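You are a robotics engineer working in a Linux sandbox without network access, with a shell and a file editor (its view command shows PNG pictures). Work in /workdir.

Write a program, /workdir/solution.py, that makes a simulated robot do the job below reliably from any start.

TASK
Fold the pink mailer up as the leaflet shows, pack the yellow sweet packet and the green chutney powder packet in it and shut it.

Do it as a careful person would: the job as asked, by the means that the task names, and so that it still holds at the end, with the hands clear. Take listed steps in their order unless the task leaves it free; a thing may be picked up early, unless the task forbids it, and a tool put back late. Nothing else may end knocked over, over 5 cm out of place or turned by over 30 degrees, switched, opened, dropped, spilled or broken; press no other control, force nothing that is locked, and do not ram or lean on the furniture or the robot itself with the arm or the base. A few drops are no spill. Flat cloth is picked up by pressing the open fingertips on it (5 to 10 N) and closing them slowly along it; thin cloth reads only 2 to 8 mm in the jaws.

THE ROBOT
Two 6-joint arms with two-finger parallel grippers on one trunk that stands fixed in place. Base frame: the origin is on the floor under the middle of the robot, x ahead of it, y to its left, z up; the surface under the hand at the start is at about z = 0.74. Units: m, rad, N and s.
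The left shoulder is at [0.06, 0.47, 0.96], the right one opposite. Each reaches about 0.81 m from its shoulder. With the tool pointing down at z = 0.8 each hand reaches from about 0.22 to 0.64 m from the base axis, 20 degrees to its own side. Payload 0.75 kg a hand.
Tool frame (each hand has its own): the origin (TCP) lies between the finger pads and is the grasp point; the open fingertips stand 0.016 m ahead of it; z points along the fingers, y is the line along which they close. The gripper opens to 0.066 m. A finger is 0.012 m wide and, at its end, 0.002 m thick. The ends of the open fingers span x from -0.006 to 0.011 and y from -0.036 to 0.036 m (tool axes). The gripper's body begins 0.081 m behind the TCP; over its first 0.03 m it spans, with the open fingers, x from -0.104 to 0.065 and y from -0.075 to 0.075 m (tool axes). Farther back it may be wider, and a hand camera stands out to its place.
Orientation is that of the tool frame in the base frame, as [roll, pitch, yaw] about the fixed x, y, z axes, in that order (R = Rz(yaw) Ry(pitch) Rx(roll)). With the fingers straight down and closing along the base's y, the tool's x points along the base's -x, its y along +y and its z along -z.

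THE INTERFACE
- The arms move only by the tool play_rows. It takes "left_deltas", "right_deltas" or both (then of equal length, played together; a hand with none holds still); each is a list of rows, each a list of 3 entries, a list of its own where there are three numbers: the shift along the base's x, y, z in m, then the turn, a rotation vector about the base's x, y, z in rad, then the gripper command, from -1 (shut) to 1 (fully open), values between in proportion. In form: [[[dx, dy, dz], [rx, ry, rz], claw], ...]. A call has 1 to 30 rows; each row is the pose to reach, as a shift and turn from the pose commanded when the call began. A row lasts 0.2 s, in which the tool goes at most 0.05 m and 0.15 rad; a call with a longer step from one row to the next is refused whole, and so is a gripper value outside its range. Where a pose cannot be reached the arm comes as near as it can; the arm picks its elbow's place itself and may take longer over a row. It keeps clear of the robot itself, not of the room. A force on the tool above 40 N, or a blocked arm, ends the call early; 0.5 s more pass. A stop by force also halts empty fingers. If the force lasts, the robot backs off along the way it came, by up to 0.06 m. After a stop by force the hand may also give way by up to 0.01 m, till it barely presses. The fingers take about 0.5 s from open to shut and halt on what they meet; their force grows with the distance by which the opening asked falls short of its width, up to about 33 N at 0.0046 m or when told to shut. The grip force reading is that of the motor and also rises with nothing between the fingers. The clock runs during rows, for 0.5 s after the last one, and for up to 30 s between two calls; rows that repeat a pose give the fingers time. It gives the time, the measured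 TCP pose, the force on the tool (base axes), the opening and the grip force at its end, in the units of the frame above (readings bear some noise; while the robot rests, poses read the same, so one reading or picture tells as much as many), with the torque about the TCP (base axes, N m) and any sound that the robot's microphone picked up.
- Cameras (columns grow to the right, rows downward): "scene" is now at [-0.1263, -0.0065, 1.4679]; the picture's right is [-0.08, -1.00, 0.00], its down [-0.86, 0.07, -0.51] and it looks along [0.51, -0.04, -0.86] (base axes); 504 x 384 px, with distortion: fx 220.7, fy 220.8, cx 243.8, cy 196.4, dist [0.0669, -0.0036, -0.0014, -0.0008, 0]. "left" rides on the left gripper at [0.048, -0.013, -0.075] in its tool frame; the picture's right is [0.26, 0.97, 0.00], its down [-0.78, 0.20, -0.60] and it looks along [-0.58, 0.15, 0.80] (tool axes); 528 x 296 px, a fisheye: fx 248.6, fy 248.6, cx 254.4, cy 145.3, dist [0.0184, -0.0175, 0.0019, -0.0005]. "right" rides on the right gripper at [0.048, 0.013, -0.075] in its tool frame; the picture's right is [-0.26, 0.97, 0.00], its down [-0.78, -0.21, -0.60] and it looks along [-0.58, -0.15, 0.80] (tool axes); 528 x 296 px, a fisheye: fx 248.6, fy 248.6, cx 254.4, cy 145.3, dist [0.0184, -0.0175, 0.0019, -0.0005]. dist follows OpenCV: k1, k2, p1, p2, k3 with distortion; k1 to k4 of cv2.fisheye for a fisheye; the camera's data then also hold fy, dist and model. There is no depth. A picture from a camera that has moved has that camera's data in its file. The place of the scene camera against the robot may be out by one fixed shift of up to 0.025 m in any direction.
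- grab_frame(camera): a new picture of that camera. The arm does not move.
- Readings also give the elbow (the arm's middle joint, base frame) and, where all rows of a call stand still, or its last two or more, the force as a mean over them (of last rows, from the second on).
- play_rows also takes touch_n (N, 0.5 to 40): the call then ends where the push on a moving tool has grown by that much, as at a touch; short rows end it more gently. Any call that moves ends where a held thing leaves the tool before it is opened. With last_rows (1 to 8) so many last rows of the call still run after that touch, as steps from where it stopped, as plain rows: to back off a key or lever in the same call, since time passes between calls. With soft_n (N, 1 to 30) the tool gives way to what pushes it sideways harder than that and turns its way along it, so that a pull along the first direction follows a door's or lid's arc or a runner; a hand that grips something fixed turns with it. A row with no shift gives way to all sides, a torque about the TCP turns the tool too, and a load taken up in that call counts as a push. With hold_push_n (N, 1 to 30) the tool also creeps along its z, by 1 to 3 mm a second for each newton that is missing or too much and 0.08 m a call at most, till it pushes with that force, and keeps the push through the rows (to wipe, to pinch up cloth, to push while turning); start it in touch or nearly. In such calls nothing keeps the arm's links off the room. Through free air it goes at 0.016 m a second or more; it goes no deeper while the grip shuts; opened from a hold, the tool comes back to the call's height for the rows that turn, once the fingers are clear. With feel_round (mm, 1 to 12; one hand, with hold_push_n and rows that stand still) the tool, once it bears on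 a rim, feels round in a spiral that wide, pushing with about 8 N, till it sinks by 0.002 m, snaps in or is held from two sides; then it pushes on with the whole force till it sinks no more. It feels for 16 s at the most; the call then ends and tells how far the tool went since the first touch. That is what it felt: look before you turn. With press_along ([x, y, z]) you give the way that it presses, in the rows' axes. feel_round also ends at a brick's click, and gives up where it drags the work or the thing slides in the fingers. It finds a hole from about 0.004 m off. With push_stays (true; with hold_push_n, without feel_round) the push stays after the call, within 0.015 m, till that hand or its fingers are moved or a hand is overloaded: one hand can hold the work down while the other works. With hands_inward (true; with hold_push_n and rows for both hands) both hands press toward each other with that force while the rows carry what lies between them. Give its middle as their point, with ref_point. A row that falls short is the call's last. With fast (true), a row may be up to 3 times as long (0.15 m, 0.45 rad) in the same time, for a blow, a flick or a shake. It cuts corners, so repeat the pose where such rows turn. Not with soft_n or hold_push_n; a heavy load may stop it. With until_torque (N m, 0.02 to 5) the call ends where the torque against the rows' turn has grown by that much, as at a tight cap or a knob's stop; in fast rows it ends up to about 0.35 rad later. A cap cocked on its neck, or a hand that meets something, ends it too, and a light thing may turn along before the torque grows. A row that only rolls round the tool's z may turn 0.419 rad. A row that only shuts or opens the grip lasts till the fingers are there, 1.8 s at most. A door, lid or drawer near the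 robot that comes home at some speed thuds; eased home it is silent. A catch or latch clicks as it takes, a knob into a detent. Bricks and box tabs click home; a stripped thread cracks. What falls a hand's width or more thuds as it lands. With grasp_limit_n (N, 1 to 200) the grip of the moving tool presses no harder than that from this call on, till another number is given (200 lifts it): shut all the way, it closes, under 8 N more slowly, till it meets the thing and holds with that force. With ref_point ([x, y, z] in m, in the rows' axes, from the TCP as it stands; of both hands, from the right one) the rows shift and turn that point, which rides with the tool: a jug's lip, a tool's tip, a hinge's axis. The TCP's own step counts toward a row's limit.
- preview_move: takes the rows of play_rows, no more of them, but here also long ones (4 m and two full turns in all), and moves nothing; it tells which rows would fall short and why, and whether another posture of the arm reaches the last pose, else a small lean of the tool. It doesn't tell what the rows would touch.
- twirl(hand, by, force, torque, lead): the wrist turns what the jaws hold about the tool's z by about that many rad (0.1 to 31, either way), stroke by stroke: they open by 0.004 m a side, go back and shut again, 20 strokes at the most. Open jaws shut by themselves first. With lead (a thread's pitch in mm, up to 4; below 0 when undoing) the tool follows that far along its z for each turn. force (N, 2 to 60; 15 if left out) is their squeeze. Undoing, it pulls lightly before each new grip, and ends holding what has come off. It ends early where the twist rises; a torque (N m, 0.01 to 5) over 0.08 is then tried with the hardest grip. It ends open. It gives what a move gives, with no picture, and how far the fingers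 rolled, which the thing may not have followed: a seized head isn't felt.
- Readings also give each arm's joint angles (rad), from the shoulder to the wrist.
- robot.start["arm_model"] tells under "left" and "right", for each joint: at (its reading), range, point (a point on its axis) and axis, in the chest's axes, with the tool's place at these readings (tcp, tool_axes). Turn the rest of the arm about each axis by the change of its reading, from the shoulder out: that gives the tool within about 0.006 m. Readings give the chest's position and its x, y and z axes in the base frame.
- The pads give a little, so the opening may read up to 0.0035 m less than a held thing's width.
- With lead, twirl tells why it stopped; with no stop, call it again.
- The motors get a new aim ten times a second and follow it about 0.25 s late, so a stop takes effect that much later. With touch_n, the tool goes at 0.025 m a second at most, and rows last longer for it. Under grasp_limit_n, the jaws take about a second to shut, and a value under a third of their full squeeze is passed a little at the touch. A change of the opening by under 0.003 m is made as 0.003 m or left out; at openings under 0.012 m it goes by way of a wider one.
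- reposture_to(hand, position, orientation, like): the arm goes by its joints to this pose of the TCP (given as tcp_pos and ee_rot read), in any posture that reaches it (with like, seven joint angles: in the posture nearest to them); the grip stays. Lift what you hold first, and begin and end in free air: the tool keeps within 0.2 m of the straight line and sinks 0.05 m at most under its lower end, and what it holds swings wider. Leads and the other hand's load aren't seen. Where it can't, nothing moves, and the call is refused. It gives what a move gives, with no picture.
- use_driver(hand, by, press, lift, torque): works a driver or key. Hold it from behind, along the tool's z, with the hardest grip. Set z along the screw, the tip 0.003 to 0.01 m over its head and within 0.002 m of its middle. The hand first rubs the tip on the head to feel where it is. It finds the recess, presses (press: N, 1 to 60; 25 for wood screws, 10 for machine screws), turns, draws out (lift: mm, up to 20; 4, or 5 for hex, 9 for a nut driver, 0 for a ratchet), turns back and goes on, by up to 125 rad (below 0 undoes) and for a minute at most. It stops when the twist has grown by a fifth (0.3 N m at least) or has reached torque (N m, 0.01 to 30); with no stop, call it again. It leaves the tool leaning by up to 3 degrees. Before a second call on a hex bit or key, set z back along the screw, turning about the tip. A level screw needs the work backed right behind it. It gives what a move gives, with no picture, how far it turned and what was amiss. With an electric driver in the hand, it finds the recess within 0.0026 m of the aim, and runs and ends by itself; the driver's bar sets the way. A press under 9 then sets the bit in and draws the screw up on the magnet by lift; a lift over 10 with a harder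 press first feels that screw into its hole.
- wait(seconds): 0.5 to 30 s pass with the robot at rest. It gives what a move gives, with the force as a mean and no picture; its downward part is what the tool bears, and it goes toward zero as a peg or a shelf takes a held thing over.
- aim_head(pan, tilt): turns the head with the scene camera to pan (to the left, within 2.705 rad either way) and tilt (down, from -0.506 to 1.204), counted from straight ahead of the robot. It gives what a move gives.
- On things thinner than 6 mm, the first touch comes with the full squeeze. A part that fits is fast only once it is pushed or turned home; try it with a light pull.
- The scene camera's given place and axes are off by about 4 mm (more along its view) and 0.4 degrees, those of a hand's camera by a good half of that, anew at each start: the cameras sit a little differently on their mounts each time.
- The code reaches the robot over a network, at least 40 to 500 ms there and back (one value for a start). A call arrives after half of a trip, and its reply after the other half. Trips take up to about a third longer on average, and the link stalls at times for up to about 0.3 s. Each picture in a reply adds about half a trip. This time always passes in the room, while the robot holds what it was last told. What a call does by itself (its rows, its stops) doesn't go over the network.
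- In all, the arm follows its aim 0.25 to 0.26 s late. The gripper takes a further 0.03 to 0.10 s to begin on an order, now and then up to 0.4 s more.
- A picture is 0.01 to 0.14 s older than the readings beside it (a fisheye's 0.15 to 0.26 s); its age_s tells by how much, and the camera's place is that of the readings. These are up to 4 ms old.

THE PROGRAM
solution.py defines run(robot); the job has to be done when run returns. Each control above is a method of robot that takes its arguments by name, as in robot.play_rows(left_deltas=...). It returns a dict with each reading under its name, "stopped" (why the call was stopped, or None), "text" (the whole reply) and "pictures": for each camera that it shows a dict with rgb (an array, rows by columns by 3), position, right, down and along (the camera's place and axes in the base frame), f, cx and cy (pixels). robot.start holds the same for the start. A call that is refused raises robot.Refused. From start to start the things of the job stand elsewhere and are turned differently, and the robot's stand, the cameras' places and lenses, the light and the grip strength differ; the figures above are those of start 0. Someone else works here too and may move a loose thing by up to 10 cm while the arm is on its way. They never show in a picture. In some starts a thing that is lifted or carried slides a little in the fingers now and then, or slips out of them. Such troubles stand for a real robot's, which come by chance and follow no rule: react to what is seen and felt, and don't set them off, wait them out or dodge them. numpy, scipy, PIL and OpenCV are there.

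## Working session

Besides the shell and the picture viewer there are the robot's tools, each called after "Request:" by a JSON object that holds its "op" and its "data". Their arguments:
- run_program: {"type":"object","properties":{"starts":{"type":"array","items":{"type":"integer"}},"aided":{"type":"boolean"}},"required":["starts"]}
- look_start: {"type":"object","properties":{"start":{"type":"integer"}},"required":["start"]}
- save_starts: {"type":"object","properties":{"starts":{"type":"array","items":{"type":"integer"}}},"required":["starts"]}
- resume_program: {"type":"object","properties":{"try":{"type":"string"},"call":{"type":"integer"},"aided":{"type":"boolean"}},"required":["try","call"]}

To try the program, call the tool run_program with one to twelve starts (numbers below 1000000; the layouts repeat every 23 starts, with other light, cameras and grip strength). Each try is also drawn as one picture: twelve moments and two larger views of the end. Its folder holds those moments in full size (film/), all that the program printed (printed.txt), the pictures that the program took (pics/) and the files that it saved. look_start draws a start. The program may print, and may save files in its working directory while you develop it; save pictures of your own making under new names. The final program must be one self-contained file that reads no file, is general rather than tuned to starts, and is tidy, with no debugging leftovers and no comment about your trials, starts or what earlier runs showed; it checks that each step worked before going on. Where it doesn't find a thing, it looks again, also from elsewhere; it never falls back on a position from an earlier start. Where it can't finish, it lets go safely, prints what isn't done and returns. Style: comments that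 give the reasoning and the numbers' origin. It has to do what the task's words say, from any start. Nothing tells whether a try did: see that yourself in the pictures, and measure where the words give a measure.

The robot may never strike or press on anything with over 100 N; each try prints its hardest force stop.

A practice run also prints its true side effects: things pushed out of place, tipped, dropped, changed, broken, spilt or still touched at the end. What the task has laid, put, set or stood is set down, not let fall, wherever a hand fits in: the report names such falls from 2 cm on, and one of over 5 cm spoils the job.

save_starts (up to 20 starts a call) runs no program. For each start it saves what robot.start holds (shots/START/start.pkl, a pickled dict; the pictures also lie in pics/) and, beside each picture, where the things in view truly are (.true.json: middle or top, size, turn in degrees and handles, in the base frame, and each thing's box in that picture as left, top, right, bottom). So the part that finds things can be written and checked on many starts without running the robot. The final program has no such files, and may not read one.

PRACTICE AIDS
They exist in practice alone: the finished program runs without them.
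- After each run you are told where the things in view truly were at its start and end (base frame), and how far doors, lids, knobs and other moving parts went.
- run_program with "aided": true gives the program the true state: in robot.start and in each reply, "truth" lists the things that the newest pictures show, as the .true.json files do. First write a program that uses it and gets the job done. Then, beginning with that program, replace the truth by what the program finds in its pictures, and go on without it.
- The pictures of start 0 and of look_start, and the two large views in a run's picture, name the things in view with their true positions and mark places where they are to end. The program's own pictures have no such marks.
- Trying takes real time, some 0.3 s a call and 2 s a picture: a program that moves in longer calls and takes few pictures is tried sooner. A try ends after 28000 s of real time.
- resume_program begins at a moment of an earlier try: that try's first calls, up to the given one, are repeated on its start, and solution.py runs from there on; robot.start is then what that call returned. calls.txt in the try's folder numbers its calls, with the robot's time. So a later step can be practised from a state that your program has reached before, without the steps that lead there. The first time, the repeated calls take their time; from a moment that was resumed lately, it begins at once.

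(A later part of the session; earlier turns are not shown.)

```bash
cd /workdir && cat src/e_eyes.py src/f_job.py src/g_setup.py src/h_packets.py
```

```text
Sighting = namedtuple("Sighting", "s joints reported from_blank weights place")


class Eyes:
    """The three cameras (side 0 is the head's), calibrated together with the arms on the flat blank."""

    HEAD_SPREAD = np.repeat([15, 0.007], 3)

    def __init__(self, hands):
        self.robot, self.arms = hands.robot, hands.arms
        self.head_error = np.zeros(6)
        self.sightings, self.places = [], []

    def unknowns(self):
        return {0: self.head_error, 1: self.arms[1].errors, -1: self.arms[-1].errors}

    def camera(self, s, joints, reported, errors):
        return self.arms[s].camera(joints, reported, errors) if s else reported @ nudge(errors)

    def view(self, s=0):
        name = HAND.get(s, "scene")
        picture = self.robot.grab_frame(camera=name)["pictures"][name]
        pose = self.camera(s, s and self.arms[s].read, reported_pose(picture), self.unknowns()[s])
        # Calibrated, a hand's camera is good to about 1 mm and 0.25 degrees; the head does not move.
        return View(picture, pose, (1, 0.004) if s else (1, 0.0005))

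    def sight_blank(self, s, place):
        """Find a camera's pose from the outline of the flat blank, and keep it for the calibration."""
        view = self.view(s)
        view.slack = np.repeat([20, 0.06 if s else 0.007], 3)
        faces = card_faces(place, {})
        reaches = (45, 35, 25, 18, 12, 8, 5, 3, 3, 2)
        _, covariance = fit([view], lambda _: faces, np.zeros(0), [], reaches)
        against, agreeing = view.misfit(faces)
        if against >= 0.04 * agreeing:
            return False
        # Neighbouring edge points err together, and the joints have some play.
        covariance = 4 * covariance + np.diag(np.repeat([0.5, 0.002], 3)**2)
        self.sightings.append(Sighting(
            s, s and self.arms[s].read, reported_pose(view.picture), on_table(place).inverse() @ view.pose,
            np.linalg.cholesky(np.linalg.inv(covariance)).T, len(self.places)))
        return True

    def calibrate(self, place):
        """Solve for both arms, the head and each place of the blank at once; returns the latest place."""
        self.places.append(place)
        spread = np.r_[self.HEAD_SPREAD, Arm.SPREAD, Arm.SPREAD]

        def unpack(x):
            head, left, right, places = np.split(x, np.cumsum([6, len(Arm.SPREAD), len(Arm.SPREAD)]))
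            return {0: head, 1: left, -1: right}, places.reshape(-1, 3)

        def misses(x):
            errors, places = unpack(x)
            out = [x[:len(spread)] / spread]
            for seen in self.sightings:
                model = self.camera(seen.s, seen.joints, seen.reported, errors[seen.s])
                true = on_table(places[seen.place]) @ seen.from_blank
                miss = seen.weights @ np.r_[model.p - true.p, to_rotvec(model.R @ true.R.T)]
                out.append(miss / (1 + miss @ miss / 25)**0.25)  # one bad picture must not spoil the rest
            return np.concatenate(out)

        start = np.concatenate([*self.unknowns().values(), *self.places])
        scale = np.r_[spread, np.tile([10, 10, 2], len(self.places))]
        errors, places = unpack(least_squares(misses, start, x_scale=scale, ftol=1e-4).x)
        self.head_error, self.arms[1].errors, self.arms[-1].errors = errors.values()
        self.places = list(places)
        return self.places[-1]


# ------------------------------------------------------------------------------------ shared moves

# The mailer is folded with its middle this far ahead: nearer, the hands would meet the robot's
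# platform at the front wall; farther, they would not get behind the back wall.
WORK_X = 385
HOLD = 20  # N: the holding fingertip's push; with less the blank spins round it


def require(condition, trouble):
    if not condition:
        raise Setback(trouble)


def polar(outward, radius, angle):
    """A vector that is raised from a level direction by an angle."""
    return radius * (cos(angle) * outward + sin(angle) * UP)


def touch(face, u, v, R, push=0, off=0):
    """A goal for the shut fingertips (12 by 4 mm) against the outside of a folded panel, or `off` it."""
    inward = face.R[:, 2]
    return tip(face([u, v, -off - abs(inward @ R) @ [6, 2, 0]]), R, force=push * inward)


def lookout(s):
    """Where a hand waits between steps: clear of the card in any state, its camera on the mailer."""
    return tip([-10, s * 215, 150], lean(s, 35, 5, 90), OPEN)


class Job(Hands):
    """The hands, together with what is known of the table, the mailer and the packets."""

    def __init__(self, robot):
        super().__init__(robot)
        self.place = None  # of the mailer
        self.angles = {}  # of the creases that have left the table
        self.packets, self.seen_at, self.parking = {}, {}, {}  # by the hand that looks after each packet
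        self.work_y = self.leaflet_x = None

    def set_place(self, place):
        self.place, self.frame = np.array(place, float), on_table(place)

    def look(self, *sides):
        """Measure the mailer's place and creases with the head's camera and those of some hands."""
        views = [self.eyes.view(s) for s in (*sides, 0)]
        names = list(self.angles)

        def model(x):
            return card_faces(x[:3], dict(zip(names, x[3:])))

        guess = np.r_[self.place, list(self.angles.values())]
        x, _ = fit(views, model, guess, [15, 15, 5] + [8] * len(names), (25, 18, 12, 8, 5, 3, 3))
        self.set_place(x[:3])
        self.angles = dict(zip(names, x[3:]))
        return views

    def inspect(self, expected):
        """Take both hands to their lookouts and measure the mailer, given the angles that a step should leave."""
        self.angles.update(expected)
        self.fly({s: [lookout(s)] for s in SIDES})
        self.wait(0.5)  # the fisheyes' pictures lag
        return self.look(*SIDES)

    def step_aside(self):
        """Take the arms out of the head's view of the table."""
        goals = {s: tip([300, s * 400, 250], lean(s, 0, 0, 60), OPEN) for s in SIDES}
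        self.fly({s: [goal._replace(pose=self.frame.inverse() @ goal.pose)] for s, goal in goals.items()})

    def locate(self, packet, *at_hand):
        """A packet's place, from the first view that shows most of it, or else from the best one."""
        def views():
            yield from at_hand
            yield self.eyes.view()
            self.step_aside()
            yield from (self.eyes.view(s) for s in (0, *SIDES))
            self.fly({s: [lookout(s)] for s in SIDES})
            yield from (self.eyes.view(s) for s in (0, *SIDES))

        best = None, 0
        for view in views():
            best = max(best, view.find_packet(packet), key=lambda sighting: sighting[1])
            if best[1] > 0.7:
                break
        require(best[1], f"the {packet.colour} packet is nowhere to be seen")
        return best[0]

    def withdraw(self):
        """Let go and take both hands back to their lookouts, wherever a step has left them."""
        for s in SIDES:
            self.relax(s)
        if self.place is None:
            return
        self.set_place(self.place)
        for s, arm in self.arms.items():
            if norm(self.here(s).pose.p - lookout(s).pose.p) > 30:
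                gap = min(OPEN, arm.width + 8)
                back = -70 * self.here(s).pose.R[:, 2]
                up = max(0, 130 - (self.fingertip(s) + back)[2]) * UP
                self.move({s: [self.here(s, shift, gap=gap)._replace(rows=3) for shift in (ZERO, back, back + up)]},
                          step=15, grasp_limit_n=200)
                self.fly({s: [lookout(s)]})

    def hold(self, s, u, v, R):
        """Pin the card to the table with the shut fingertips, and see how far that has shifted it."""
        self.move({s: [tip([u, v, 14], R)]}, rest=0)
        self.move({s: [tip([u, v, 2], R), tip([u, v, 2], R, force=-HOLD * UP)]}, step=5)
        self.look()

    def lift_off(self, s, height):
        """The path on which a hand stops pushing and rises."""
        return [self.here(s), self.here(s, height * UP)]

    def scoop(self, s, u, crease, length, top, push):
        """Bend up a flat panel that points to side s, so that a finger fits under it afterwards.

        A fingertip is too blunt to get under flat card. It pushes on the cut edge, toward the crease,
        and lifts it by friction. The other hand holds the blank and pushes the opposite way.
        """
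        R, outward, hinge = lean(s, 15), s * V, np.array([u, s * crease, 0])
        edge = hinge + length * outward
        self.move({s: [tip(edge + 5 * outward + 14 * UP, R, OPEN, s)]}, rest=0)
        for depth in (3, 6):
            self.move({s: [tip(edge + 5 * outward - depth * UP, R, OPEN, s)]}, step=4)
            landed = self.fingertip(s, s) - edge
            if landed[2] > 1 - depth:
                break
        # The arm sticks while its tip is on the table, so the jaw's own motor brings the tip to the edge.
        gap = min(OPEN, OPEN - 2 * (landed @ outward + 1.5) / cos(15))
        self.move({s: [tip(edge - 1.5 * outward + (landed[2] - 1.5) * UP, R, gap, s, -push * outward, rows=4)],
                   -s: [self.here(-s, force=push * outward - HOLD * UP)]}, rest=2)
        angles = np.linspace(5, top, int(top / 7) + 1)
        self.move({s: [tip(hinge + polar(outward, length - 1.5, a), R, gap, s,
                           polar(outward, -push, a) + polar(outward, 2, a + 90), rows=2) for a in angles],
                   -s: [self.here(-s, force=push * cos(a) * outward - HOLD * UP) for a in angles]}, step=4, rest=4)
        self.move({s: [tip(hinge + polar(outward, length + 3, top - 8), R, gap, s, rows=3)],
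                   -s: [self.here(-s, force=-HOLD * UP)]})


# ------------------------------------------------------------------------------------ getting ready

TABLE_FRICTION = 0.3
PARKING_X = WORK_X + 205  # the hands work close to the table up to 150 mm beyond the mailer's middle

# Views of the blank for the calibration: the point (u, |v|) looked at, the fingertips' distance from it,
# and the tool's tilt, back and roll. They span the postures in which the hands work.
HIGH_VIEWS = ((10, 150, 150, 35, 5, 90), (60, 140, 130, 15, -5, 160), (150, 130, 130, 15, 0, 20))
LOW_VIEWS = ((20, 170, 110, 55, 10, 70), (170, 110, 110, 50, 0, 0), (-10, 160, 90, 15, 0, 0),
             (0, 200, 90, 0, -8, -100), (130, 130, 80, 10, -10, 100), (-60, 120, 90, 30, 0, 150))


def survey(job):
    """Find the blank and the room on the table, with the arms out of the head's view."""
    job.step_aside()
    view = job.eyes.view()
    place, _ = fit([view], lambda x: card_faces(x, {}), view.search_card({}), [20, 20, 10], (20, 14, 8, 5, 3))
    against, agreeing = view.misfit(card_faces(place, {}))
    require(against < 0.05 * agreeing, "the flat mailer is not in view")
    job.set_place(place)
    calibrate(job, HIGH_VIEWS)

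    view.pose = job.eyes.camera(0, None, reported_pose(view.picture), job.eyes.head_error)
    bare = view.bare_table()
    xs, ys = TOP_CELLS[:, 0, 0], TOP_CELLS[0, :, 1]
    # As near the robot's middle as the table allows: a fingertip has to land beside each side flap.
    job.work_y = np.clip(0, ys[bare[0]].min() + 270, ys[bare[0]].max() - 270)
    job.leaflet_x = xs[0] + 4 * np.percentile(bare[:, abs(ys - job.work_y) < 100].sum(axis=0), 10)
    free = bare & ~sample(view.masks["pink"], view.project(TOP_CELLS))
    room = 4 * cv2.distanceTransform(free.astype(np.uint8), cv2.DIST_L2, 5)[abs(xs - PARKING_X) < 40].min(axis=0)
    for s in SIDES:
        merit = np.minimum(room, 60) - 0.2 * abs(s * (ys - job.work_y) - 280)
        job.parking[s] = np.array([PARKING_X, ys[merit.argmax()], 0])
    found = sorted(((job.locate(packet, view), packet) for packet in PACKETS), key=lambda pair: -pair[0][1])
    for s, (place, packet) in zip(SIDES, found):
        job.packets[s], job.seen_at[s] = packet, place


def calibrate(job, views):
    """Show the blank to the cameras and solve for the errors of both arms, which are some degrees a joint."""
    good = dict.fromkeys(SIDES, 0)
    job.frame = on_table([np.clip(job.place[0], 310, 340), job.place[1] / 2, 0])  # within both arms' reach
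    for u, v, distance, *posture in views:
        # In the tool's axes, the camera has its best view along (-0.33, 0, 0.94), past the fingertips.
        job.fly({s: [tip([u, s * v, 0] - distance * lean(s, *posture) @ [-0.33, 0, 0.94], lean(s, *posture), OPEN)]
                 for s in SIDES})
        job.wait(0.5)  # the fisheye's picture lags
        for s in SIDES:
            good[s] += job.eyes.sight_blank(s, job.place)
    job.fly({s: [lookout(s)] for s in SIDES})
    require(job.eyes.sight_blank(0, job.place) and min(good.values()) > len(views) / 2, "the blank's outline is unclear")
    job.set_place(job.eyes.calibrate(job.place))


def drag(job, goal, R):
    """Slide the blank toward a place with a fingertip on each side flap: they grip it better than the table does."""
    def spot(s, place, height=2):
        u = np.clip(330 - job.place[0] + s * 135 * sin(job.place[2]), -35, 45)  # off the platform, yet in reach
        return on_table(place)([u, s * 135, height])

    def pulling(s, before, after):
        way = spot(s, after) - spot(s, before)
        return tip(spot(s, after), R(s), force=7 * (TABLE_FRICTION * way / (norm(way) + 1) - UP))

    job.frame = Pose()
    job.fly({s: [tip(spot(s, job.place, height), R(s)) for height in (110, 30)] for s in SIDES})
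    job.look()
    job.frame = Pose()
    job.move({s: [tip(spot(s, job.place, 14), R(s))] for s in SIDES}, rest=0)
    job.move({s: [tip(spot(s, job.place), R(s)), pulling(s, job.place, job.place)] for s in SIDES}, step=5)
    # Away from the leaflet first, so that the lid does not swing into it.
    places = [job.place] + [(min(x, goal[0]), y, yaw) for x, y, yaw in np.linspace(job.place, goal, 5)]
    job.move({s: [pulling(s, *stage) for stage in zip(places, places[1:])] for s in SIDES}, step=10)
    for arm in job.arms.values():
        arm.aim = arm.read  # the arms trail; left to catch up, they would flick the card
    job.move({s: job.lift_off(s, 40) for s in SIDES}, rest=0)
    job.set_place(goal)
    job.inspect({})


def bring(job, x, R):
    """Drag the blank till it faces the robot at x."""
    goal = np.array([x, job.work_y, 0])
    for _ in range(3):
        if (abs(job.place - goal) > [7, 12, 2.5]).any():
            drag(job, goal, R)
    require((abs(job.place - goal) < [12, 20, 5]).all(), "the blank does not follow the fingers")


def square_up(job):
    """Turn the blank to face the robot, 25 mm short of the leaflet, and calibrate finely there."""
    bring(job, min(330, job.leaflet_x - 310), lambda s: lean(s, 15, 8, 25))
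    calibrate(job, LOW_VIEWS)


def move_up(job):
    bring(job, WORK_X, lambda s: lean(s, 15, 0, 70))


# ------------------------------------------------------------------------------------ the packets

GRIP = 5  # N: carries a packet and leaves no dent
PLATFORM_X, PLATFORM_TOP = 180, 93  # the robot's platform overhangs the table
GRIPPER_CORNERS = np.array([[x, s * y, z] for s in SIDES for x, y, z in (
    (-29, 57, -45), (29, 57, -45), (-25, 75, -81), (20, 75, -81), (64, 25, -74), (-110, 25, -97))])


def over(place, slant, height, gap):
    """A goal for jaws astride a packet at a place; `slant` is the wrist's lean across and along the packet."""
    R = turn(UP, place[2]) @ lean(1, *slant, 180)
    return tip([*place[:2], height + OPEN / 2 * abs(R[2, 1])], R, gap)


def ease(job, s, goals):
    """How well an arm can follow goals in the world frame; below 0 it cannot."""
    arm = job.arms[s]
    corners = np.vstack([goal.pose(GRIPPER_CORNERS) for goal in goals])
    platform = np.maximum(corners[:, 0] - PLATFORM_X, corners[:, 2] - PLATFORM_TOP).min()
    jump = abs(np.diff([arm.joints(goal.pose) for goal in goals], axis=0)).max()
    return min(*[arm.room(goal.pose) for goal in goals], (platform - 5) / 50, 2 - jump)


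def hover(place, slant):
    """From here the hand's camera sees the whole of a packet."""
    return over([*on_table(place)(25 * U)[:2], place[2]], slant, 75, OPEN)


def pick(job, s, place, slant):
    """Grip a packet that was seen at a place, after a close look; returns where the jaws took it."""
    packet = job.packets[s]
    job.fly({s: [over(place, slant, 115, OPEN), hover(place, slant)]})
    job.wait(0.5)
    seen, shown = job.eyes.view(s).find_packet(packet)
    require(shown > 0.7, f"the {packet.colour} packet has gone")
    change = seen - place
    change[2] = (change[2] + 90) % 180 - 90
    require(norm(change) < 25, f"the {packet.colour} packet has moved")
    place = place + change
    job.move({s: [over(place, slant, packet.height + 8, OPEN)]}, rest=2)
    # A last look at the half of the top that the camera still sees: someone may have moved it meanwhile.
    view = job.eyes.view(s)
    top = grid(np.linspace(-0.4, 0, 9) * packet.length, np.linspace(-0.4, 0.4, 9) * packet.width, packet.height)
    covered = sample(grow(view.masks[packet.colour], 4), view.project(on_table(place)(top)))
    require(covered.mean() > 0.9, f"the {packet.colour} packet has moved")
    job.move({s: [over(place, slant, 4.5, OPEN)]}, step=12)
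    job.move({s: [over(place, slant, 4.5, 0)]}, rest=6, grasp_limit_n=GRIP)
    require_held(job, s)
    return place


def require_held(job, s):
    packet = job.packets[s]
    require(abs(job.arms[s].width - packet.width) < 8, f"the {packet.colour} packet is not in the jaws")


def let_go(job, s, gap):
    job.arms[s].gap = job.arms[s].width
    job.move({s: [job.here(s, gap=gap)._replace(rows=2)]}, rest=3)
    job.move({s: [job.here(s, 35 * UP)]}, step=15, rest=0, grasp_limit_n=200)


def park(job, s):
    """Carry a packet, just above the table, to its corner beside the leaflet."""
    def route(start, end, slant):
        corner = np.array([start[0], s * max(s * start[1], s * end[1]), start[2]])  # round the mailer, not over it
        return [over(place, slant, 18, 0) for place in (start, *np.linspace(corner, end, 7))]

    def merit(start, end, slant):
        return min(0.3, ease(job, s, [hover(start, slant), over(start, slant, 4, 0), *route(start, end, slant)]))

    job.frame = Pose()
    seen, spot = job.seen_at[s], job.parking[s]
    slants = [(across, along) for across in (0, -8, 8) for along in (0, -12, 12, -24, 24)]
    plans = [(seen + [0, 0, half], spot + [0, 0, end], slant) for slant in slants for half in (0, 180)
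             for end in range(-360, 361, 180) if abs(seen[2] + half - end) <= 180]
    start, end, slant = max(plans, key=lambda plan: merit(*plan) - np.abs(plan[2]) @ [0.012, 0.002])
    require(merit(start, end, slant) > 0, f"the {job.packets[s].colour} packet is out of reach")
    job.move({s: route(pick(job, s, start, slant), end, slant)}, step=20)
    require_held(job, s)
    job.move({s: [over(end, slant, 4, 0)]}, step=6)
    let_go(job, s, OPEN)
    job.seen_at[s] = spot
    job.fly({s: [over(end, slant, 130, OPEN)]})
    job.set_place(job.place)
    job.fly({s: [lookout(s)]})


def clear_way(job):
    """Park the packets that lie where the card or the hands will pass."""
    for s, packet in job.packets.items():
        corners = on_table(job.seen_at[s])(rim(rectangle(-1, 1, -1, 1), 9) * [packet.length / 2, packet.width / 2, 0])
        if corners[:, 0].min() < WORK_X + 145 or (s * (corners[:, 1] - job.work_y)).min() < 165:
            park(job, s)


def pack(job, s):
    """Lay a packet in its half of the box, against the back wall, so that the flap finds room in front of it."""
    packet, slant = job.packets[s], (0, -15)
    job.frame = Pose()
    start = max((job.seen_at[s] + [0, 0, half] for half in (0, 180)),
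                key=lambda place: ease(job, s, [hover(place, slant), over(place, slant, 4, 0)]))
    job.move({s: [over(pick(job, s, start, slant), slant, 40, 0)]}, step=15)
    require_held(job, s)
    job.set_place(job.place)
    job.fly({s: [over([u, s * v, 0], slant, w, 0) for u, v, w in ((160, 245, 40), (-25, 235, 50), (-25, 170, 85))]})
    job.look()
    job.move({s: [over([-5, s * 29, 0], slant, 85, 0)]})
    require_held(job, s)
    u = WALL_U - packet.length / 2
    job.move({s: [over([at, s * 29, 0], slant, height, 0) for at, height in ((0, 75), (0, 12), (u, 10), (u, 6.5))]},
             step=12)
    let_go(job, s, packet.width + 4)
    job.move({s: [over([-5, s * 29, 0], slant, 90, packet.width + 4), over([-15, s * 150, 0], slant, 120, OPEN)]},
             step=20, rest=0)
    job.inspect({})
    del job.packets[s]
```

```bash
cd /workdir && cat src/i_body.py src/j_lid.py src/k_run.py
```

```text
# ------------------------------------------------------------------------------------ the box's body

# A crease that is held at an angle for 10 s springs back to 0.6 of it. From there it can be opened by
# about 16 degrees and stays where it is left. So a wall that is to stand upright is bent to 153 degrees.
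OVERBEND = 153
SETTING_TIME = 11


def fork(s, angle, radius, v, pitch=0, dip=0, gap=OPEN, push=0, follow=180):
    """A goal for open jaws that come from the side, the lower fingertip behind the back wall or the lid.

    `radius` counts from the back wall's crease. The tool turns with the wall up to the angle `follow`;
    it points toward the crease by `pitch` and toward the card's outside by `dip`.
    """
    wall = panel("back wall", angle)
    R = panel("back wall", min(angle, follow)).R @ turn(U, s * dip) @ swung(s, pitch, 90, 0)
    return tip(wall([WALL_U + radius, s * v, 0 if angle else CARD / 2]), R, gap, s, push * wall.R[:, 2])


def lift_lid(job, s):
    """Get a finger under the lid by way of its wing, and bend the back wall so far that both stay in the air."""
    holder = lean(-s, 25, -10, 170)
    job.fly({-s: [tip([170, -s * 45, 70], holder)], s: [tip([180, s * 140, 70], lean(s, 15), OPEN, s)]})
    job.hold(-s, 170, -s * 45, holder)
    job.scoop(s, 180, WING_V, 53.3, top=34, push=4.5)
    holder = lean(-s, 15, 0, 160)
    job.move({s: [tip([178, s * 145, 25], lean(s, 35), OPEN, s), tip([178, s * 145, 8], lean(s, 61), OPEN, s)],
              -s: [job.here(-s, 25 * UP), tip([-15, -s * 20, 30], holder)]}, rest=0)
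    job.hold(-s, -15, -s * 20, holder)
    job.move({s: [fork(s, *at) for at in ((0, 121, 140, 0, 29), (0, 121, 112, 0, 29), (8, 121, 105, 0, 24),
                                          (16, 119, 92, 0, 17), (24, 114, 75, 5, 12))]}, step=8)
    job.move({s: [fork(s, *at, 10) for at in ((36, 104, 62, 12), (55, 92, 62, 18), (72, 88, 66, 22), (88, 88, 66, 22))]},
             step=12)
    job.wait(4)
    job.move({s: [fork(s, *at, 10) for at in ((70, 88, 66, 22), (52, 88, 66, 20), (36, 100, 68, 18), (36, 125, 165, 18))]},
             step=20)
    job.move({-s: job.lift_off(-s, 50)}, rest=0)
    job.inspect({"back wall": 43, "lid": 0, "flap": 0, sided(s, "wing"): 12, sided(-s, "wing"): 0,
                 "left back ear": 0, "right back ear": 0})


def start_front_wall(job, s):
    """Get a finger under the front wall by way of its ear, and bend it enough to leave a gap below its edge."""
    def under(angle, v, dip, force=ZERO):
        point = [-WALL_U, s * v, CARD / 2] + polar(-U, 44, angle)
        return tip(point, turn(V, 0.85 * angle) @ lean(s, 90 - dip), OPEN, s, force)

    holder = lean(-s, 37, 3, -150)
    job.fly({-s: [tip([-42, -s * 12, 60], holder)], s: [tip([-82, s * 143, 70], lean(s, 15), OPEN, s)]})
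    job.hold(-s, -42, -s * 12, holder)
    job.scoop(s, -82, EAR_V, 50.3, top=28, push=4)
    job.move({s: [tip([-100, s * 148, 25], lean(s, 35), OPEN, s), tip([-100, s * 148, 8], lean(s, 61), OPEN, s),
                  under(0, 144, 29)]}, rest=0)
    job.move({s: [under(0, 95, 29)]}, step=8)
    job.move({s: [under(8, 92, 27, 3 * UP), under(20, 91, 23, 3.5 * UP + U), under(32, 91, 20, 3.2 * UP + 1.8 * U)]},
             step=6)
    job.wait(4)
    job.move({s: [under(20, 91, 23), under(10, 94, 27), under(6, 150, 28)]}, step=15, rest=0)
    job.move({s: [tip([-96, s * 160, 70], lean(s, 30), OPEN, s)],
              -s: [job.here(-s, 25 * UP), tip([25, -s * 18, 28], holder)]}, rest=0)
    job.angles.update({"front wall": 15, sided(s, "front ear"): 12, sided(-s, "front ear"): 0})


def fold_front_wall(job, s):
    """Hook a finger under the front wall's edge, raise it and overbend it."""
    def behind(angle, tilt, gap, radius, depth=0, force=ZERO):
        point = panel("front wall", angle)([-WALL_U - radius, s * 38, 0]) - depth * UP
        return tip(point, lean(s, tilt, -8, -90), gap, s, force)

    def pushing(angle, push):
        return behind(angle, 22, 22, 52, force=polar(-U, push, angle + 90))

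    start_front_wall(job, s)
    job.hold(-s, 25, -s * 18, lean(-s, 37, 3, -150))
    job.fly({s: [tip([-126, s * 38, 50], lean(s, 0, -8, -90), 50, s)]})
    job.move({s: [tip([-124, s * 38, 3], lean(s, 0, -8, -90), 50, s)]}, rest=0)
    job.move({s: [behind(14, 0, 50, 63, 12, 2 * U), behind(30, 0, 50, 62, 12, 2 * U + 2 * UP)]}, step=5)
    job.move({s: [behind(45, 5, 46, 61, 12, 2.5 * U + 1.5 * UP), behind(60, 12, 40, 60, 12, 2.5 * U + 1.5 * UP),
                  behind(75, 20, 34, 60, 11, 3 * U), behind(90, 22, 28, 52, 0, 3 * U),
                  behind(105, 22, 24, 52, 0, 3 * U), pushing(120, 3.8)]}, step=8)
    job.move({s: [pushing(angle, angle / 31) for angle in (130, 140, OVERBEND)]}, step=5)
    job.settle(s)
    job.wait(SETTING_TIME)
    job.move({s: [pushing(135, 2), behind(110, 22, 28, 52), behind(90, 22, 34, 53), behind(78, 22, 46, 56),
                  behind(78, 22, 46, 56, -40)]}, step=12, rest=0)
    job.move({-s: job.lift_off(-s, 75)}, rest=0)
    job.inspect({"front wall": 90, "left front ear": -20, "right front ear": -20})


def on_back_wall(s, angle, radius=54, v=72, push=0, off=0):
    """The tool swings as the wall goes over, to keep the gripper's body off the lid."""
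    R = swung(s, *[np.interp(angle, (70, OVERBEND), ends) for ends in ((27, 22), (62, 38), (75, 65))])
    return touch(panel("back wall", angle), WALL_U + radius, s * v, R, push, off)


def on_front_wall(s, angle, radius=55, v=70, push=0, off=0):
    return touch(panel("front wall", angle), -WALL_U - radius, s * v, lean(s, 35, 0, 60), push, off)


def fold_back_wall(job, s):
    """Raise the back wall with open jaws till a fingertip fits behind it, then overbend it with that."""
    holder = lean(-s, 50, 0, 70)  # on the far side flap: the lid sweeps over all of the bottom
    job.fly({-s: [tip([0, -s * 160, 90], holder), tip([0, -s * 142, 40], holder)],
             s: [tip([-30, s * 190, 110], lean(s, 30), OPEN), fork(s, 28, 110, 175, 18, 10, 54)]})
    job.hold(-s, 0, -s * 142, holder)
    job.move({s: [fork(s, *at, 54) for at in ((28, 88, 66, 18, 10), (45, 76, 68, 20, 8), (65, 60, 70, 24, 4),
                                              (90, 56, 72, 25, 0))]}, step=12)
    job.move({s: [fork(s, angle, 56, 72, 25, 0, 54, 2.5, 95) for angle in (105, 120, 130)]}, step=8)
    job.wait(3)
    job.move({s: [*[fork(s, angle, 56, 72, 25, 0, 54, 0, 95) for angle in (110, 90, 75, 62)],
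                  fork(s, 62, 90, 165, 25, 0, 54)]}, step=15, rest=0)
    job.move({s: [on_back_wall(s, 66, 70, 150, off=10), on_back_wall(s, 66, off=6)]}, rest=0)
    job.move({s: [on_back_wall(s, angle, push=(angle - 60) / 20) for angle in (75, 90, 105, 120, 130, 140)]}, step=8)
    job.move({s: [on_back_wall(s, OVERBEND, push=5)]}, step=5)
    job.settle(s)
    job.wait(SETTING_TIME)
    job.move({s: [*[on_back_wall(s, angle, push=max(0, angle - 110) / 15) for angle in (135, 120, 105, 90, 80)],
                  on_back_wall(s, 80, 70, 160, off=8)]}, step=15, rest=0)
    job.move({s: [job.here(s, 60 * UP + 30 * s * V)], -s: job.lift_off(-s, 50)}, rest=0)
    job.inspect({"back wall": 91, "left back ear": -20, "right back ear": -20})


def ear_tool(s, end, angle):
    return swung(s, -max(angle, 0) / 6, 54, 8) if end == "back" else swung(s, -7, 57, 81)


def fold_ear(job, s, end):
    """Sweep an ear inward with the shut fingertips and overbend it."""
    def on_ear(angle, push=0, off=0, radius=38):
        wall = job.angles[f"{end} wall"]
        face = panel(sided(s, f"{end} ear"), wall if angle < 100 else min(wall, 86), angle)
        u = (WALL_U + 20) * (1 if end == "back" else -1)
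        return touch(face, u, s * (EAR_V + radius), ear_tool(s, end, angle), push, off)

    job.move({s: [on_ear(0, off=20, radius=85), on_ear(-22, off=12, radius=75), on_ear(-28, off=12)]}, rest=0)
    job.move({s: [on_ear(angle, 0.5 + angle / 120) for angle in (-15, 10, 30, 50, 70, 90)]}, step=12)
    job.move({s: [on_ear(angle, 1.8) for angle in (105, 120, 135, 148)]}, step=8)
    job.wait(SETTING_TIME)
    job.move({s: [*[on_ear(angle) for angle in (120, 100, 80, 70)], on_ear(70, off=40)]}, step=15, rest=0)
    job.move({s: [tip([0, s * 170, 60], ear_tool(s, "back", 0))]}, rest=0)
    job.angles[sided(s, f"{end} ear")] = 88


def fold_ears(job, s):
    """Fold in both ears of one side, and after the last ones set the two walls upright."""
    holder = lean(-s, 18, -4, 160)
    job.fly({-s: [tip([-50, -s * 170, 100], lean(-s, 25, -8, 150)), tip([-20, -s * 25, 95], holder)],
             s: [tip([-40, s * 170, 100], lean(s, 25, 0, 90)), tip([-90, s * 175, 90], ear_tool(s, "front", 0))]})
    job.hold(-s, -14, -s * 20, holder)
    fold_ear(job, s, "front")
    if job.angles["back wall"] > 83:
        # The ear of an upright wall would catch on the side flap with its lower edge: lean the wall back.
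        R = swung(s, -18, 54, 8)
        job.move({s: [tip([25, s * 125, 50], R), tip([38, s * 76, 40], R)]}, rest=0)
        job.move({s: [tip([59, s * 76, 40], R, force=1.5 * U)]}, step=6)
        job.move({s: [tip([35, s * 76, 42], R), tip([20, s * 130, 55], R), tip([0, s * 170, 60], ear_tool(s, "back", 0))]},
                 rest=0)
        job.angles["back wall"] = 79
    fold_ear(job, s, "back")
    job.angles.update({"front wall": 78, "back wall": 78})
    if job.angles[sided(-s, "back ear")] > 45:
        for on_wall in (on_back_wall, on_front_wall):
            job.move({s: [on_wall(s, 72, v=150, off=10), on_wall(s, 72, off=4)]}, rest=0)
            job.move({s: [on_wall(s, 82, push=0.5), on_wall(s, 90.5, push=1.2)]}, step=5, rest=2)
            job.move({s: [on_wall(s, 80, off=3), on_wall(s, 80, v=150, off=10),
                          tip([0, s * 170, 60], lean(s, 48, 0, 60))]}, rest=0)
        job.angles.update({"front wall": 90, "back wall": 90})
    job.move({-s: [*job.lift_off(-s, 75), tip([-35, -s * 60, 110], holder)]}, rest=0)
    job.inspect({})


def raise_side(job, s):
    """Scoop a side's inner wall, get a finger under it and stand the outer wall up."""
    def under(angle, kink, radius=32, push=0):
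        face = panel(sided(s, "inner wall"), angle, kink / 2, kink / 2)
        return tip(face([0, s * (INNER_V + radius), 0]), lean(s, 61), OPEN, s, push * face.R[:, 2])

    holder = lean(-s, 12, 0, 160)
    way_in = [tip([-40, -s * 140, 150], lean(-s, 20, 0, 140)), tip([-20, -s * 22, 135], holder)]
    job.fly({-s: way_in,
             s: [tip([-20, s * 190, 150], lean(s, 20, 0, 60), OPEN, s), tip([0, s * 226, 60], lean(s, 15), OPEN, s)]})
    job.hold(-s, -5, -s * 22, holder)
    job.scoop(s, 0, 157, EDGE_V - 157, top=60, push=3.5)
    job.move({s: [tip([0, s * v, w], lean(s, tilt), OPEN, s) for v, w, tilt in ((232, 35, 35), (230, 12, 61), (222, 5, 61))]},
             rest=0)
    job.move({s: [under(0, 10)]}, step=8)
    job.move({s: [under(angle, 15 + angle / 8, push=0.7 + angle / 180) for angle in (8, 20, 32, 45, 60, 75, 85, 95)]},
             step=12)
    job.wait(10)
    job.move({s: [under(80, 20), under(60, 15), under(42, 12), under(36, 12, 90)]}, step=20, rest=0)
    job.move({-s: [job.here(-s), *way_in[::-1]]}, rest=0)
    job.inspect({sided(s, "outer wall"): 52, sided(s, "wall top"): 10, sided(s, "inner wall"): 10})


def roll_sides(job):
    """Roll both inner walls over the ears at once, so that the pushes cancel, and click their tabs home.

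    The inner fingertip bends the wall while the outer one backs the outer wall.
    """
    def tool(s, tilt):
        return turn(U, -s * tilt) @ lean(s, 0, np.interp(tilt, (12, 33), (-25, 0)))  # upright, it would meet the lid

    def rolling(s, outer, top, inner, radius, tilt, push=0, off=0):
        face = panel(sided(s, "inner wall"), outer, top, inner)
        point = face([4, s * (INNER_V + radius), -off])
        gap = OPEN if top + inner < 100 else min(OPEN, (93 - s * point[1]) / cos(tilt))
        return tip(point, tool(s, tilt), gap, -s, push * face.R[:, 2])

    def roll(*stages):
        job.move({s: [rolling(s, *stage) for stage in stages] for s in SIDES}, step=6)

    def astride(s, v, w, gap, press=0, rows=1):
        return tip([4, s * v, w], tool(s, 3), gap, force=-press * UP, rows=rows)

    job.fly({s: [rolling(s, 48, 5, 10, 100, 45, off=45)] for s in SIDES})
    job.move({s: [rolling(s, 48, 5, 10, 25, 50, off=14)] for s in SIDES}, rest=0)
    # The crease at the wall's top has to give first, or the tabs miss their slots: push close to it.
    roll((52, 8, 15, 20, 50), (70, 10, 20, 14, 50, 0.5), (85, 10, 22, 9, 50, 1), (91, 15, 25, 7, 50, 2))
    roll((91, 35, 28, 7, 48, 5), (91, 55, 30, 8, 46, 5))
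    roll((91, 75, 30, 10, 44, 4.5), (91, 95, 30, 13, 42, 4))
    job.wait(8)
    roll((91, 93, 32, 28, 34, 3), (90, 92, 42, 40, 22, 2.5))
    roll((90, 90, 55, 50, 12, 2), (90, 88, 68, 55, 6, 2))
    job.move({s: [astride(s, 80, 9, 26, rows=2)] for s in SIDES}, rest=0)
    job.move({s: [astride(s, 87.4, 12, 0, rows=3)] for s in SIDES}, rest=4)
    job.wait(3)
    # A light pinch that slides down the double wall draws the tabs into the slots.
    job.move({s: [astride(s, 87.4, 12, 0)] for s in SIDES}, rest=3, grasp_limit_n=7)
    job.move({s: [astride(s, 87.4, 8, 0, 8, rows=4)] for s in SIDES}, rest=3)
    job.move({s: [astride(s, 87.4, 5, 0, 14, rows=4)] for s in SIDES}, rest=3)
    job.move({s: [astride(s, 87.4, 9, 26, rows=2)] for s in SIDES}, rest=2)
    job.move({s: [astride(s, 87.4, 80, 26), astride(s, 84.5, 80, 0, rows=2), astride(s, 84.5, 71, 0)] for s in SIDES},
             step=12, rest=0, grasp_limit_n=200)
    for s in SIDES:
        job.move({s: [astride(s, 84.5, 66, 0, 16)]}, rest=4)
    job.move({s: [*job.lift_off(s, 20), tip([-30, s * 130, 130], lean(s, 15, -15, 30))] for s in SIDES}, rest=0)
    job.inspect({sided(s, name): 90 for s in SIDES for name in ("outer wall", "wall top", "inner wall")})


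# ------------------------------------------------------------------------------------ the lid

def bend_flap(job):
    """Pinch the flap of the upright lid from both sides and roll it forward.

    It is not overbent: its spring against the front wall is what will keep the lid shut.
    """
    def pinching(s, angle, gap, v=59, press=0, rows=1):
        point = panel("flap", 90, 0, angle)([FLAP_U + 35, s * v, CARD / 2])
        return tip(point, turn(V, -angle) @ lean(s, 90, 0, -90), gap, force=-press * UP, rows=rows)

    job.fly({s: [tip([20, s * 170, 170], lean(s, 50, 0, -20), 40), pinching(s, 0, 40, 150)] for s in SIDES})
    job.move({s: [pinching(s, 0, 40)] for s in SIDES}, step=15)
    job.move({s: [pinching(s, 0, 0, rows=2)] for s in SIDES}, rest=3)
    job.move({s: [pinching(s, angle, 0, press=3) for angle in (0, 15, 30, 45, 60, 75, 90, 103)] for s in SIDES}, step=8)
    job.wait(8)
    job.move({s: [pinching(s, 90, 0, press=3), pinching(s, 75, 0, press=3), pinching(s, 62, 0),
                  pinching(s, 62, 24, rows=2), pinching(s, 62, 24, 150)] for s in SIDES}, step=15)
    job.inspect({"flap": 55})


# How each hand pinches its wing: tilt, distance from the lid's hinge and from the wing's crease.
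# The two differ so that the grippers pass each other when the wings are folded in.
WING_PINCH = {1: (28, 73, 42), -1: (29, 45, 33)}


def on_wing(s, angle, gap, lid=0, off=0, press=0, rows=1):
    tilt, along, radius = WING_PINCH[s]
    R = turn(V, -lid) @ turn(UP, s * angle) @ lean(s, tilt, 0, 90)
    point = panel(sided(s, "wing"), 90, lid, angle)([LID_U + along, s * (WING_V + radius), CARD / 2])
    return tip(point - off * R[:, 2], R, gap, force=-press * UP, rows=rows)


def enter_wings(job):
    """Pinch both wings, fold them in and, still holding them, tip the lid till they are between the side walls."""
    job.fly({s: [tip([20, s * 200, 170], lean(s, 50), 40), on_wing(s, 3, 40, off=65)] for s in SIDES})
    job.move({s: [on_wing(s, 3, 40)] for s in SIDES}, step=15)
    job.move({s: [on_wing(s, 3, 0, rows=2)] for s in SIDES}, rest=3)
    job.set_place([WORK_X + 2, job.place[1], 0])  # the pinch also pulls the box back into place
    job.move({s: [on_wing(s, angle, 0) for angle in (15, 30, 45, 60, 72, 82, 93)] for s in SIDES}, step=8)
    job.move({s: [on_wing(s, 93, 0, lid) for lid in (8, 16, 24, 33, 40)] for s in SIDES}, step=8)


def tuck_flap(job):
    """Change from the wings to lid and flap, one hand at a time, steer the flap behind the front wall and press."""
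    s = -1  # the hand that is deeper in the box lets go first
    flap_tool, lid_tool = lean(s, 16, -24, 90), lean(-s, 48, 15, 90)

    def on_flap(lid, flap, push=0, radius=38, off=0):
        return touch(panel("flap", 90, lid, flap), FLAP_U + radius, 0, flap_tool, push, off)

    def on_lid(lid, push=0, brace=0, off=0):
        """Open jaws astride the hinge: one tip presses the lid, the other keeps the box from sliding back."""
        heel, slope = np.array([WALL_U + 3, 0, 55]), polar(U, 1, 90 + lid)
        hinge = panel("lid", 90, lid)([LID_U, 0, -4.5]) - heel
        span = hinge + slope * (np.sqrt(OPEN**2 - hinge @ hinge + (hinge @ slope)**2) - hinge @ slope)
        R = turn(V, angle_of(-span[0], span[2])) @ lean(-s, 58, 0, 90)
        return tip(heel - off * R[:, 2], R, OPEN, -s, -brace * U - push * sin(lid) * UP)

    def steer(*stages):
        flap = [on_flap(*stage) for stage in stages]
        job.move({s: flap, -s: [on_lid(stage[0], 2.6, goal.force[0]) for stage, goal in zip(stages, flap)]}, step=5)

    job.move({s: [on_wing(s, 89, 0, 40), on_wing(s, 89, 12, 40, rows=3)],
              -s: [on_wing(-s, 89, 0, 40), on_wing(-s, 89, 0, 41, press=1.5)]}, rest=2)
    job.move({s: [on_wing(s, 88, 12, 40, 60), on_wing(s, 60, 12, 25, 85)]}, step=15, rest=0)
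    job.fly({s: [tip([-30, s * 150, 180], lean(s, 25, -15, 60)), on_flap(39, 56, off=30)]})
    job.move({s: [on_flap(39, 56, off=8), on_flap(39, 60, 1)]}, step=10)
    job.move({-s: [on_wing(-s, 89, 10, 41, rows=3)]}, rest=2)
    job.move({-s: [on_wing(-s, 88, 10, 41, 40), on_wing(-s, 55, 12, 30, 70)]}, step=15, rest=0)
    job.fly({-s: [tip([-20, -s * 150, 160], lean(-s, 25, -10, 20)), tip([30, -s * 130, 140], lid_tool, OPEN)]})
    job.angles.update({"lid": 39, "flap": 60, "left wing": 88, "right wing": 88})
    job.look(-s)
    job.fly({-s: [on_lid(39, off=40)]})
    job.move({-s: [on_lid(39, off=1)]}, step=8)
    steer((41, 60, 1), (45, 70, 1.4), (50, 85, 2))
    steer((52, 100, 2.3), (53, 113, 2.5))
    job.settle(*SIDES)
    steer((58, 113, 2.4), (63, 113, 2.4))
    steer((68, 109, 2))
    job.move({s: [on_flap(69, 97, 0, 36, 4), tip([-85, s * 30, 100], flap_tool)],
              -s: [on_lid(70, 3), on_lid(74, 3.5)]}, step=8)
    job.move({-s: [on_lid(80, 4.5), on_lid(86, 5), on_lid(91, 7)]}, step=5)
    job.wait(12)
    job.move({-s: [on_lid(90), on_lid(90, off=50), tip([20, -s * 170, 140], lid_tool, OPEN)]}, rest=0)
    job.inspect({"lid": 90, "flap": 90})


def shut_lid(job):
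    enter_wings(job)
    tuck_flap(job)


# ------------------------------------------------------------------------------------ the job

STEPS = (
    ("find the things", survey),
    ("make room", clear_way),
    ("square the blank up", square_up),
    ("lift the lid", lift_lid, 1),
    ("move the blank into reach", move_up),
    ("fold the front wall", fold_front_wall, -1),
    ("fold the back wall", fold_back_wall, 1),
    ("fold the left ears", fold_ears, 1),
    ("fold the right ears", fold_ears, -1),
    ("raise the right side", raise_side, -1),
    ("raise the left side", raise_side, 1),
    ("roll the sides in", roll_sides),
    ("pack the left packet", pack, 1),
    ("pack the right packet", pack, -1),
    ("bend the flap", bend_flap),
    ("shut the lid", shut_lid),
)


def attempt(job, name, step, arguments):
    """Do a step; after a setback, get clear, look at everything anew and try again."""
    for job.setbacks in range(4):
        try:
            if job.setbacks:
                job.withdraw()
                if job.packets:
                    job.look(*SIDES)
                for s, packet in job.packets.items():
                    job.seen_at[s] = job.locate(packet)
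            return step(job, *arguments)
        except Setback as trouble:
            print(f"Trying to {name}: {trouble}.")
    raise GiveUp(name)


def run(robot):
    job = Job(robot)
    for name, step, *arguments in STEPS:
        attempt(job, name, step, arguments)
```

```bash
cd /workdir && cat src/z_dev.py src/zz.py; cat dev/ed.py; ls runs | tail -20; ls runs/055_start7
```

```text
# ======== DEV HOOKS
import sys, pickle, time, traceback
LOGF=open('log.txt','w'); JOB=[None]; GAUGE=[None]; CK={}; WAS={}
ab=lambda n:''.join(w[0] for w in n.split())
def log(*a): print(*a,file=LOGF,flush=True)
def fm(x,n=0): return '('+','.join(f'{v:.{n}f}' for v in x).replace('-0,','0,').replace('-0)','0)')+')'
def where():
    f=sys._getframe(2); out=[]
    while f and len(out)<2:
        if f.f_code.co_name not in('move','fly','run','wrapped','attempt','roll','steer') and not f.f_code.co_name.startswith('d_'): out.append(f'{f.f_code.co_name}:{f.f_lineno-f.f_code.co_firstlineno}')
        f=f.f_back
    return out[0]
class Spy:
    def __init__(s,robot,n=0): s.robot=robot; s.n=n; s.T={}; s.live={}; s.start=robot.start; s.Refused=robot.Refused; s.take(robot.start)
    def take(s,r):
        if r.get('truth'): s.live={t['name'].replace('pink mailer ','').replace('lid wing','wing').replace('tuck ',''):t for t in r['truth']}; s.T.update(s.live)
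        if 'left_tcp_pos' in r: s.r=r
        odd=[l for l in r['text'].split('\n') if not l.startswith(('t:','left_','right_','chest','head','left joints','right joints','stops so'))]
        if odd and 'left_tcp_pos' in r and s.n: log('  >>',' | '.join(odd)[:300])
        return r
    def __getattr__(s,name):
        def call(**k): r=getattr(s.robot,name)(**k); s.n+=1; return s.take(r)
        return call
    def angles(s): return {k:t['now'] for k,t in s.T.items() if 'now' in t}
    def rawplace(s):
        m=s.T['pink mailer']; yaw=(m['yaw']+270)%360-180
        ax=[angle_of(*t['axis'][:2]) for k,t in s.live.items() if 'axis' in t and ab(k) in('low','row','fw','bw')]
        if ax: yaw+=np.mean([(a-yaw+45)%90-45 for a in ax])
        return np.r_[np.array(m['centre'][:2])*1000,yaw]
    def mapped(s,p):
        P=(GAUGE[0] or Pose())@on_table(p); return np.r_[P.p[:2],angle_of(*P.R[:2,0])]
    def place(s): return s.mapped(s.rawplace())
    def packet(s,c):
        t=[t for k,t in s.T.items() if k.startswith(c)][0]; return s.mapped([*np.array(t['centre'][:2])*1000,t['yaw']]),t['centre'][2]*1000-740,t.get('tilt')
def truth_text(job):
    r=job.robot
    if not r.T: return ''
    now={ab(k):round(a) for k,a in r.angles().items()}|{'M':fm(r.place())}
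    for c in('yellow','green'):
        try: p,z,tl=r.packet(c); now[c[0].upper()]=fm([*p,z,tl or 0])
        except IndexError: pass
    if r.T['pink mailer'].get('tilt'): now['tilt']=r.T['pink mailer']['tilt']
    o=' '.join(f'{k}={a}' for k,a in now.items() if a!=WAS.get(k,0)); WAS.update(now); return o
def state(job,sides):
    o=''
    for s in sides:
        a=job.arms[s]; e=job.frame.R.T@(a.pose(a.read)([0,0,16])-a.pose(a.aim)([0,0,16])); f=job.robot.r[HAND[s]+'_force']
        o+=f' {HAND[s][0].upper()}{fm(job.fingertip(s))} e{fm(e)} F{norm(np.array(f)):.0f} g{a.width:.0f}'
    return o
def hook(cls,name):
    def deco(f):
        old=getattr(cls,name)
        def wrapped(self,*a,**k): return f(old,self,*a,**k)
        setattr(cls,name,wrapped)
    return deco
@hook(Hands,'play')
def d_play(old,job,rows,**k):
    try: return old(job,rows,**k)
    finally: log(f'{job.robot.n} {where()}{state(job,rows)}',truth_text(job))
@hook(Hands,'wait')
def d_wait(old,job,t):
    old(job,t); o=truth_text(job)
    if t>1 or o: log(f'{job.robot.n} wait {t}',o)
SHOT=[]
@hook(Eyes,'view')
def d_view(old,eyes,s=0):
    v=old(eyes,s); r=eyes.robot; job=JOB[0]
    SHOT.append(dict(n=r.n,s=s,at=where(),pic={**v.picture,'rgb':cv2.imencode('.png',v.picture['rgb'])[1]},pose=(v.pose.R,v.pose.p),place=job.place,angles=dict(job.angles),step=CK.get('step'),
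        q={k:a.read for k,a in job.arms.items()},true=r.T and (r.place(),r.angles(),list(r.live)),raw=r.T and r.rawplace(),packets=r.T and {c:r.packet(c) for c in('yellow','green')}))
    with open('views.pkl','ab') as f: pickle.dump(SHOT.pop(),f)
    return v
@hook(Job,'look')
def d_look(old,job,*a,**k):
    t0=time.process_time(); views=old(job,*a,**k); r=job.robot; F=card_faces(job.place,job.angles); A=r.angles()
    log(f'{r.n} LOOK {fm(job.place,1)}',*(['err'+fm(job.place-r.place(),1)] if r.T else []),' '.join(f'{ab(n)}{v:.0f}'+(f'/{A[n]:.0f}' if n in A and abs(A[n]-v)>3 else '') for n,v in job.angles.items()),
        'mis',*['%d/%d'%v.misfit(F) for v in views],f'{time.process_time()-t0:.1f}s',truth_text(job)); return views
@hook(Eyes,'calibrate')
def d_cal(old,eyes,place):
    t0=time.process_time(); p=old(eyes,place); r=eyes.robot; res=[]
    for seen in eyes.sightings:
        m=eyes.camera(seen.s,seen.joints,seen.reported,eyes.unknowns()[seen.s]); t=on_table(eyes.places[seen.place])@seen.from_blank; res.append(norm(seen.weights@np.r_[m.p-t.p,to_rotvec(m.R@t.R.T)]))
    if r.T: GAUGE[0]=on_table(p)@on_table(r.rawplace()).inverse()
    log('CAL',fm(p,1),r.T and 'gauge'+fm(p-r.rawplace(),1),'res',fm(res),'head',fm(eyes.head_error[:3]),*[fm(a.errors[:6]*1000)+fm(a.errors[6:9]) for a in eyes.arms.values()],f'{time.process_time()-t0:.1f}s'); return p
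def freeze(x):
    if isinstance(x,Pose): return {'__pose':(x.R,x.p)}
    if isinstance(x,(Sighting,Packet)): return {'__nt':type(x).__name__,'v':[freeze(v) for v in x]}
    if isinstance(x,(Arm,Eyes,Job)): return {'__obj':type(x).__name__,'v':{k:freeze(v) for k,v in x.__dict__.items() if k!='robot' and not(k=='arms' and isinstance(x,Eyes))}}
    if isinstance(x,dict): return {k:freeze(v) for k,v in x.items()}
    if isinstance(x,list): return [freeze(v) for v in x]
    return x
def thaw(x):
    if isinstance(x,dict):
        if '__pose' in x: return Pose(*x['__pose'])
        if '__nt' in x: return globals()[x['__nt']](*thaw(x['v']))
        if '__obj' in x: o=object.__new__(globals()[x['__obj']]); o.__dict__.update(thaw(x['v'])); return o
        return {k:thaw(v) for k,v in x.items()}
    if isinstance(x,list): return [thaw(v) for v in x]
    return x
def run(robot):
    if RESUME:
        import glob
        for d in RESUME:
            for f in glob.glob(f'/workdir/runs/{d}*/ck.pkl'):
                for k,c in pickle.load(open(f,'rb')).items():
                    if k!='step' and norm(np.array(c['pos'])-(robot.start['left_tcp_pos']+robot.start['right_tcp_pos']))<0.0004 and abs(c['t']-robot.start['t'])<20: first,found=k,c
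        spy=Spy(robot,found['n']); spy.T={**found['T'],**spy.T}; job=thaw(found['job']); job.robot=job.eyes.robot=spy; job.eyes.arms=job.arms; GAUGE[0]=thaw(found['gauge']); job.note(robot.start)
    else: first=0; spy=Spy(robot); job=Job(spy)
    JOB[0]=job
    for k,(name,step,*a) in enumerate(STEPS):
        if k<first: continue
        CK[k]=dict(n=spy.n,t=spy.r['t'],pos=spy.r['left_tcp_pos']+spy.r['right_tcp_pos'],job=freeze(job),gauge=freeze(GAUGE[0]),T=dict(spy.T)); CK['step']=k; pickle.dump(CK,open('ck.pkl','wb'))
        log(f"== {k} {name} @{spy.n} t={spy.r['t']:.0f}")
        if k>LAST: return print('paused at',k,spy.n)
        try: DO(job,name,step,a)
        except (Setback,GiveUp) as e: log('FAILED',e); return print('FAILED',k,name,e)
        except Exception: log(traceback.format_exc()); return print(traceback.format_exc()[-500:])
        A=spy.angles(); bad=[(n,A[n]) for n,lo in NEED.get(name,{}).items() if A and A[n]<lo]
        if bad: log('BAD',bad); return print('BAD',k,name,bad)
    log('DONE'); print('done',{ab(n):round(a) for n,a in spy.angles().items()})
NEED={'lift the lid':{'back wall':25},'fold the front wall':{'front wall':70},'fold the back wall':{'back wall':70},'fold the left ears':{'left front ear':65,'left back ear':65},'fold the right ears':{'right front ear':65,'right back ear':65},
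 'raise the right side':{'right outer wall':30},'raise the left side':{'left outer wall':30},'roll the sides in':{'left inner wall':75,'right inner wall':75}}
def DO(job,name,step,a): attempt(job,name,step,a) if step.__name__ in RETRY else step(job,*a)
RETRY=('survey','clear_way','square_up','move_up','pack')
import builtins
def print(*a,**k):
    builtins.print(*a,**k)
    if 'file' not in k: builtins.print('PRINT',*a,file=LOGF,flush=True)
RESUME=None; LAST=99
LAST=99
def sub(p,*pairs):
    t=open('/workdir/src/'+p+'.py').read()
    for a,b in zip(pairs[::2],pairs[1::2]):
        assert a in t,(p,a); t=t.replace(a,b)
    open('/workdir/src/'+p+'.py','w').write(t)
def between(p,a,b,new):
    t=open('/workdir/src/'+p+'.py').read(); i=t.index(a); j=t.index(b,i+1) if b else len(t)
    open('/workdir/src/'+p+'.py','w').write(t[:i]+new+t[j:])
042_start3
043_start3
044_start3
045_start3
046_start3
047_start3
048_start3
049_start3
050_start3
051_start3
052_start3
054_start10
054_start11
054_start2
055_start10
055_start11
055_start19
055_start2
055_start7
055_start9
calls.txt
ck.pkl
film
film.png
log.txt
pics
printed.txt
solution.py
views.pkl
```

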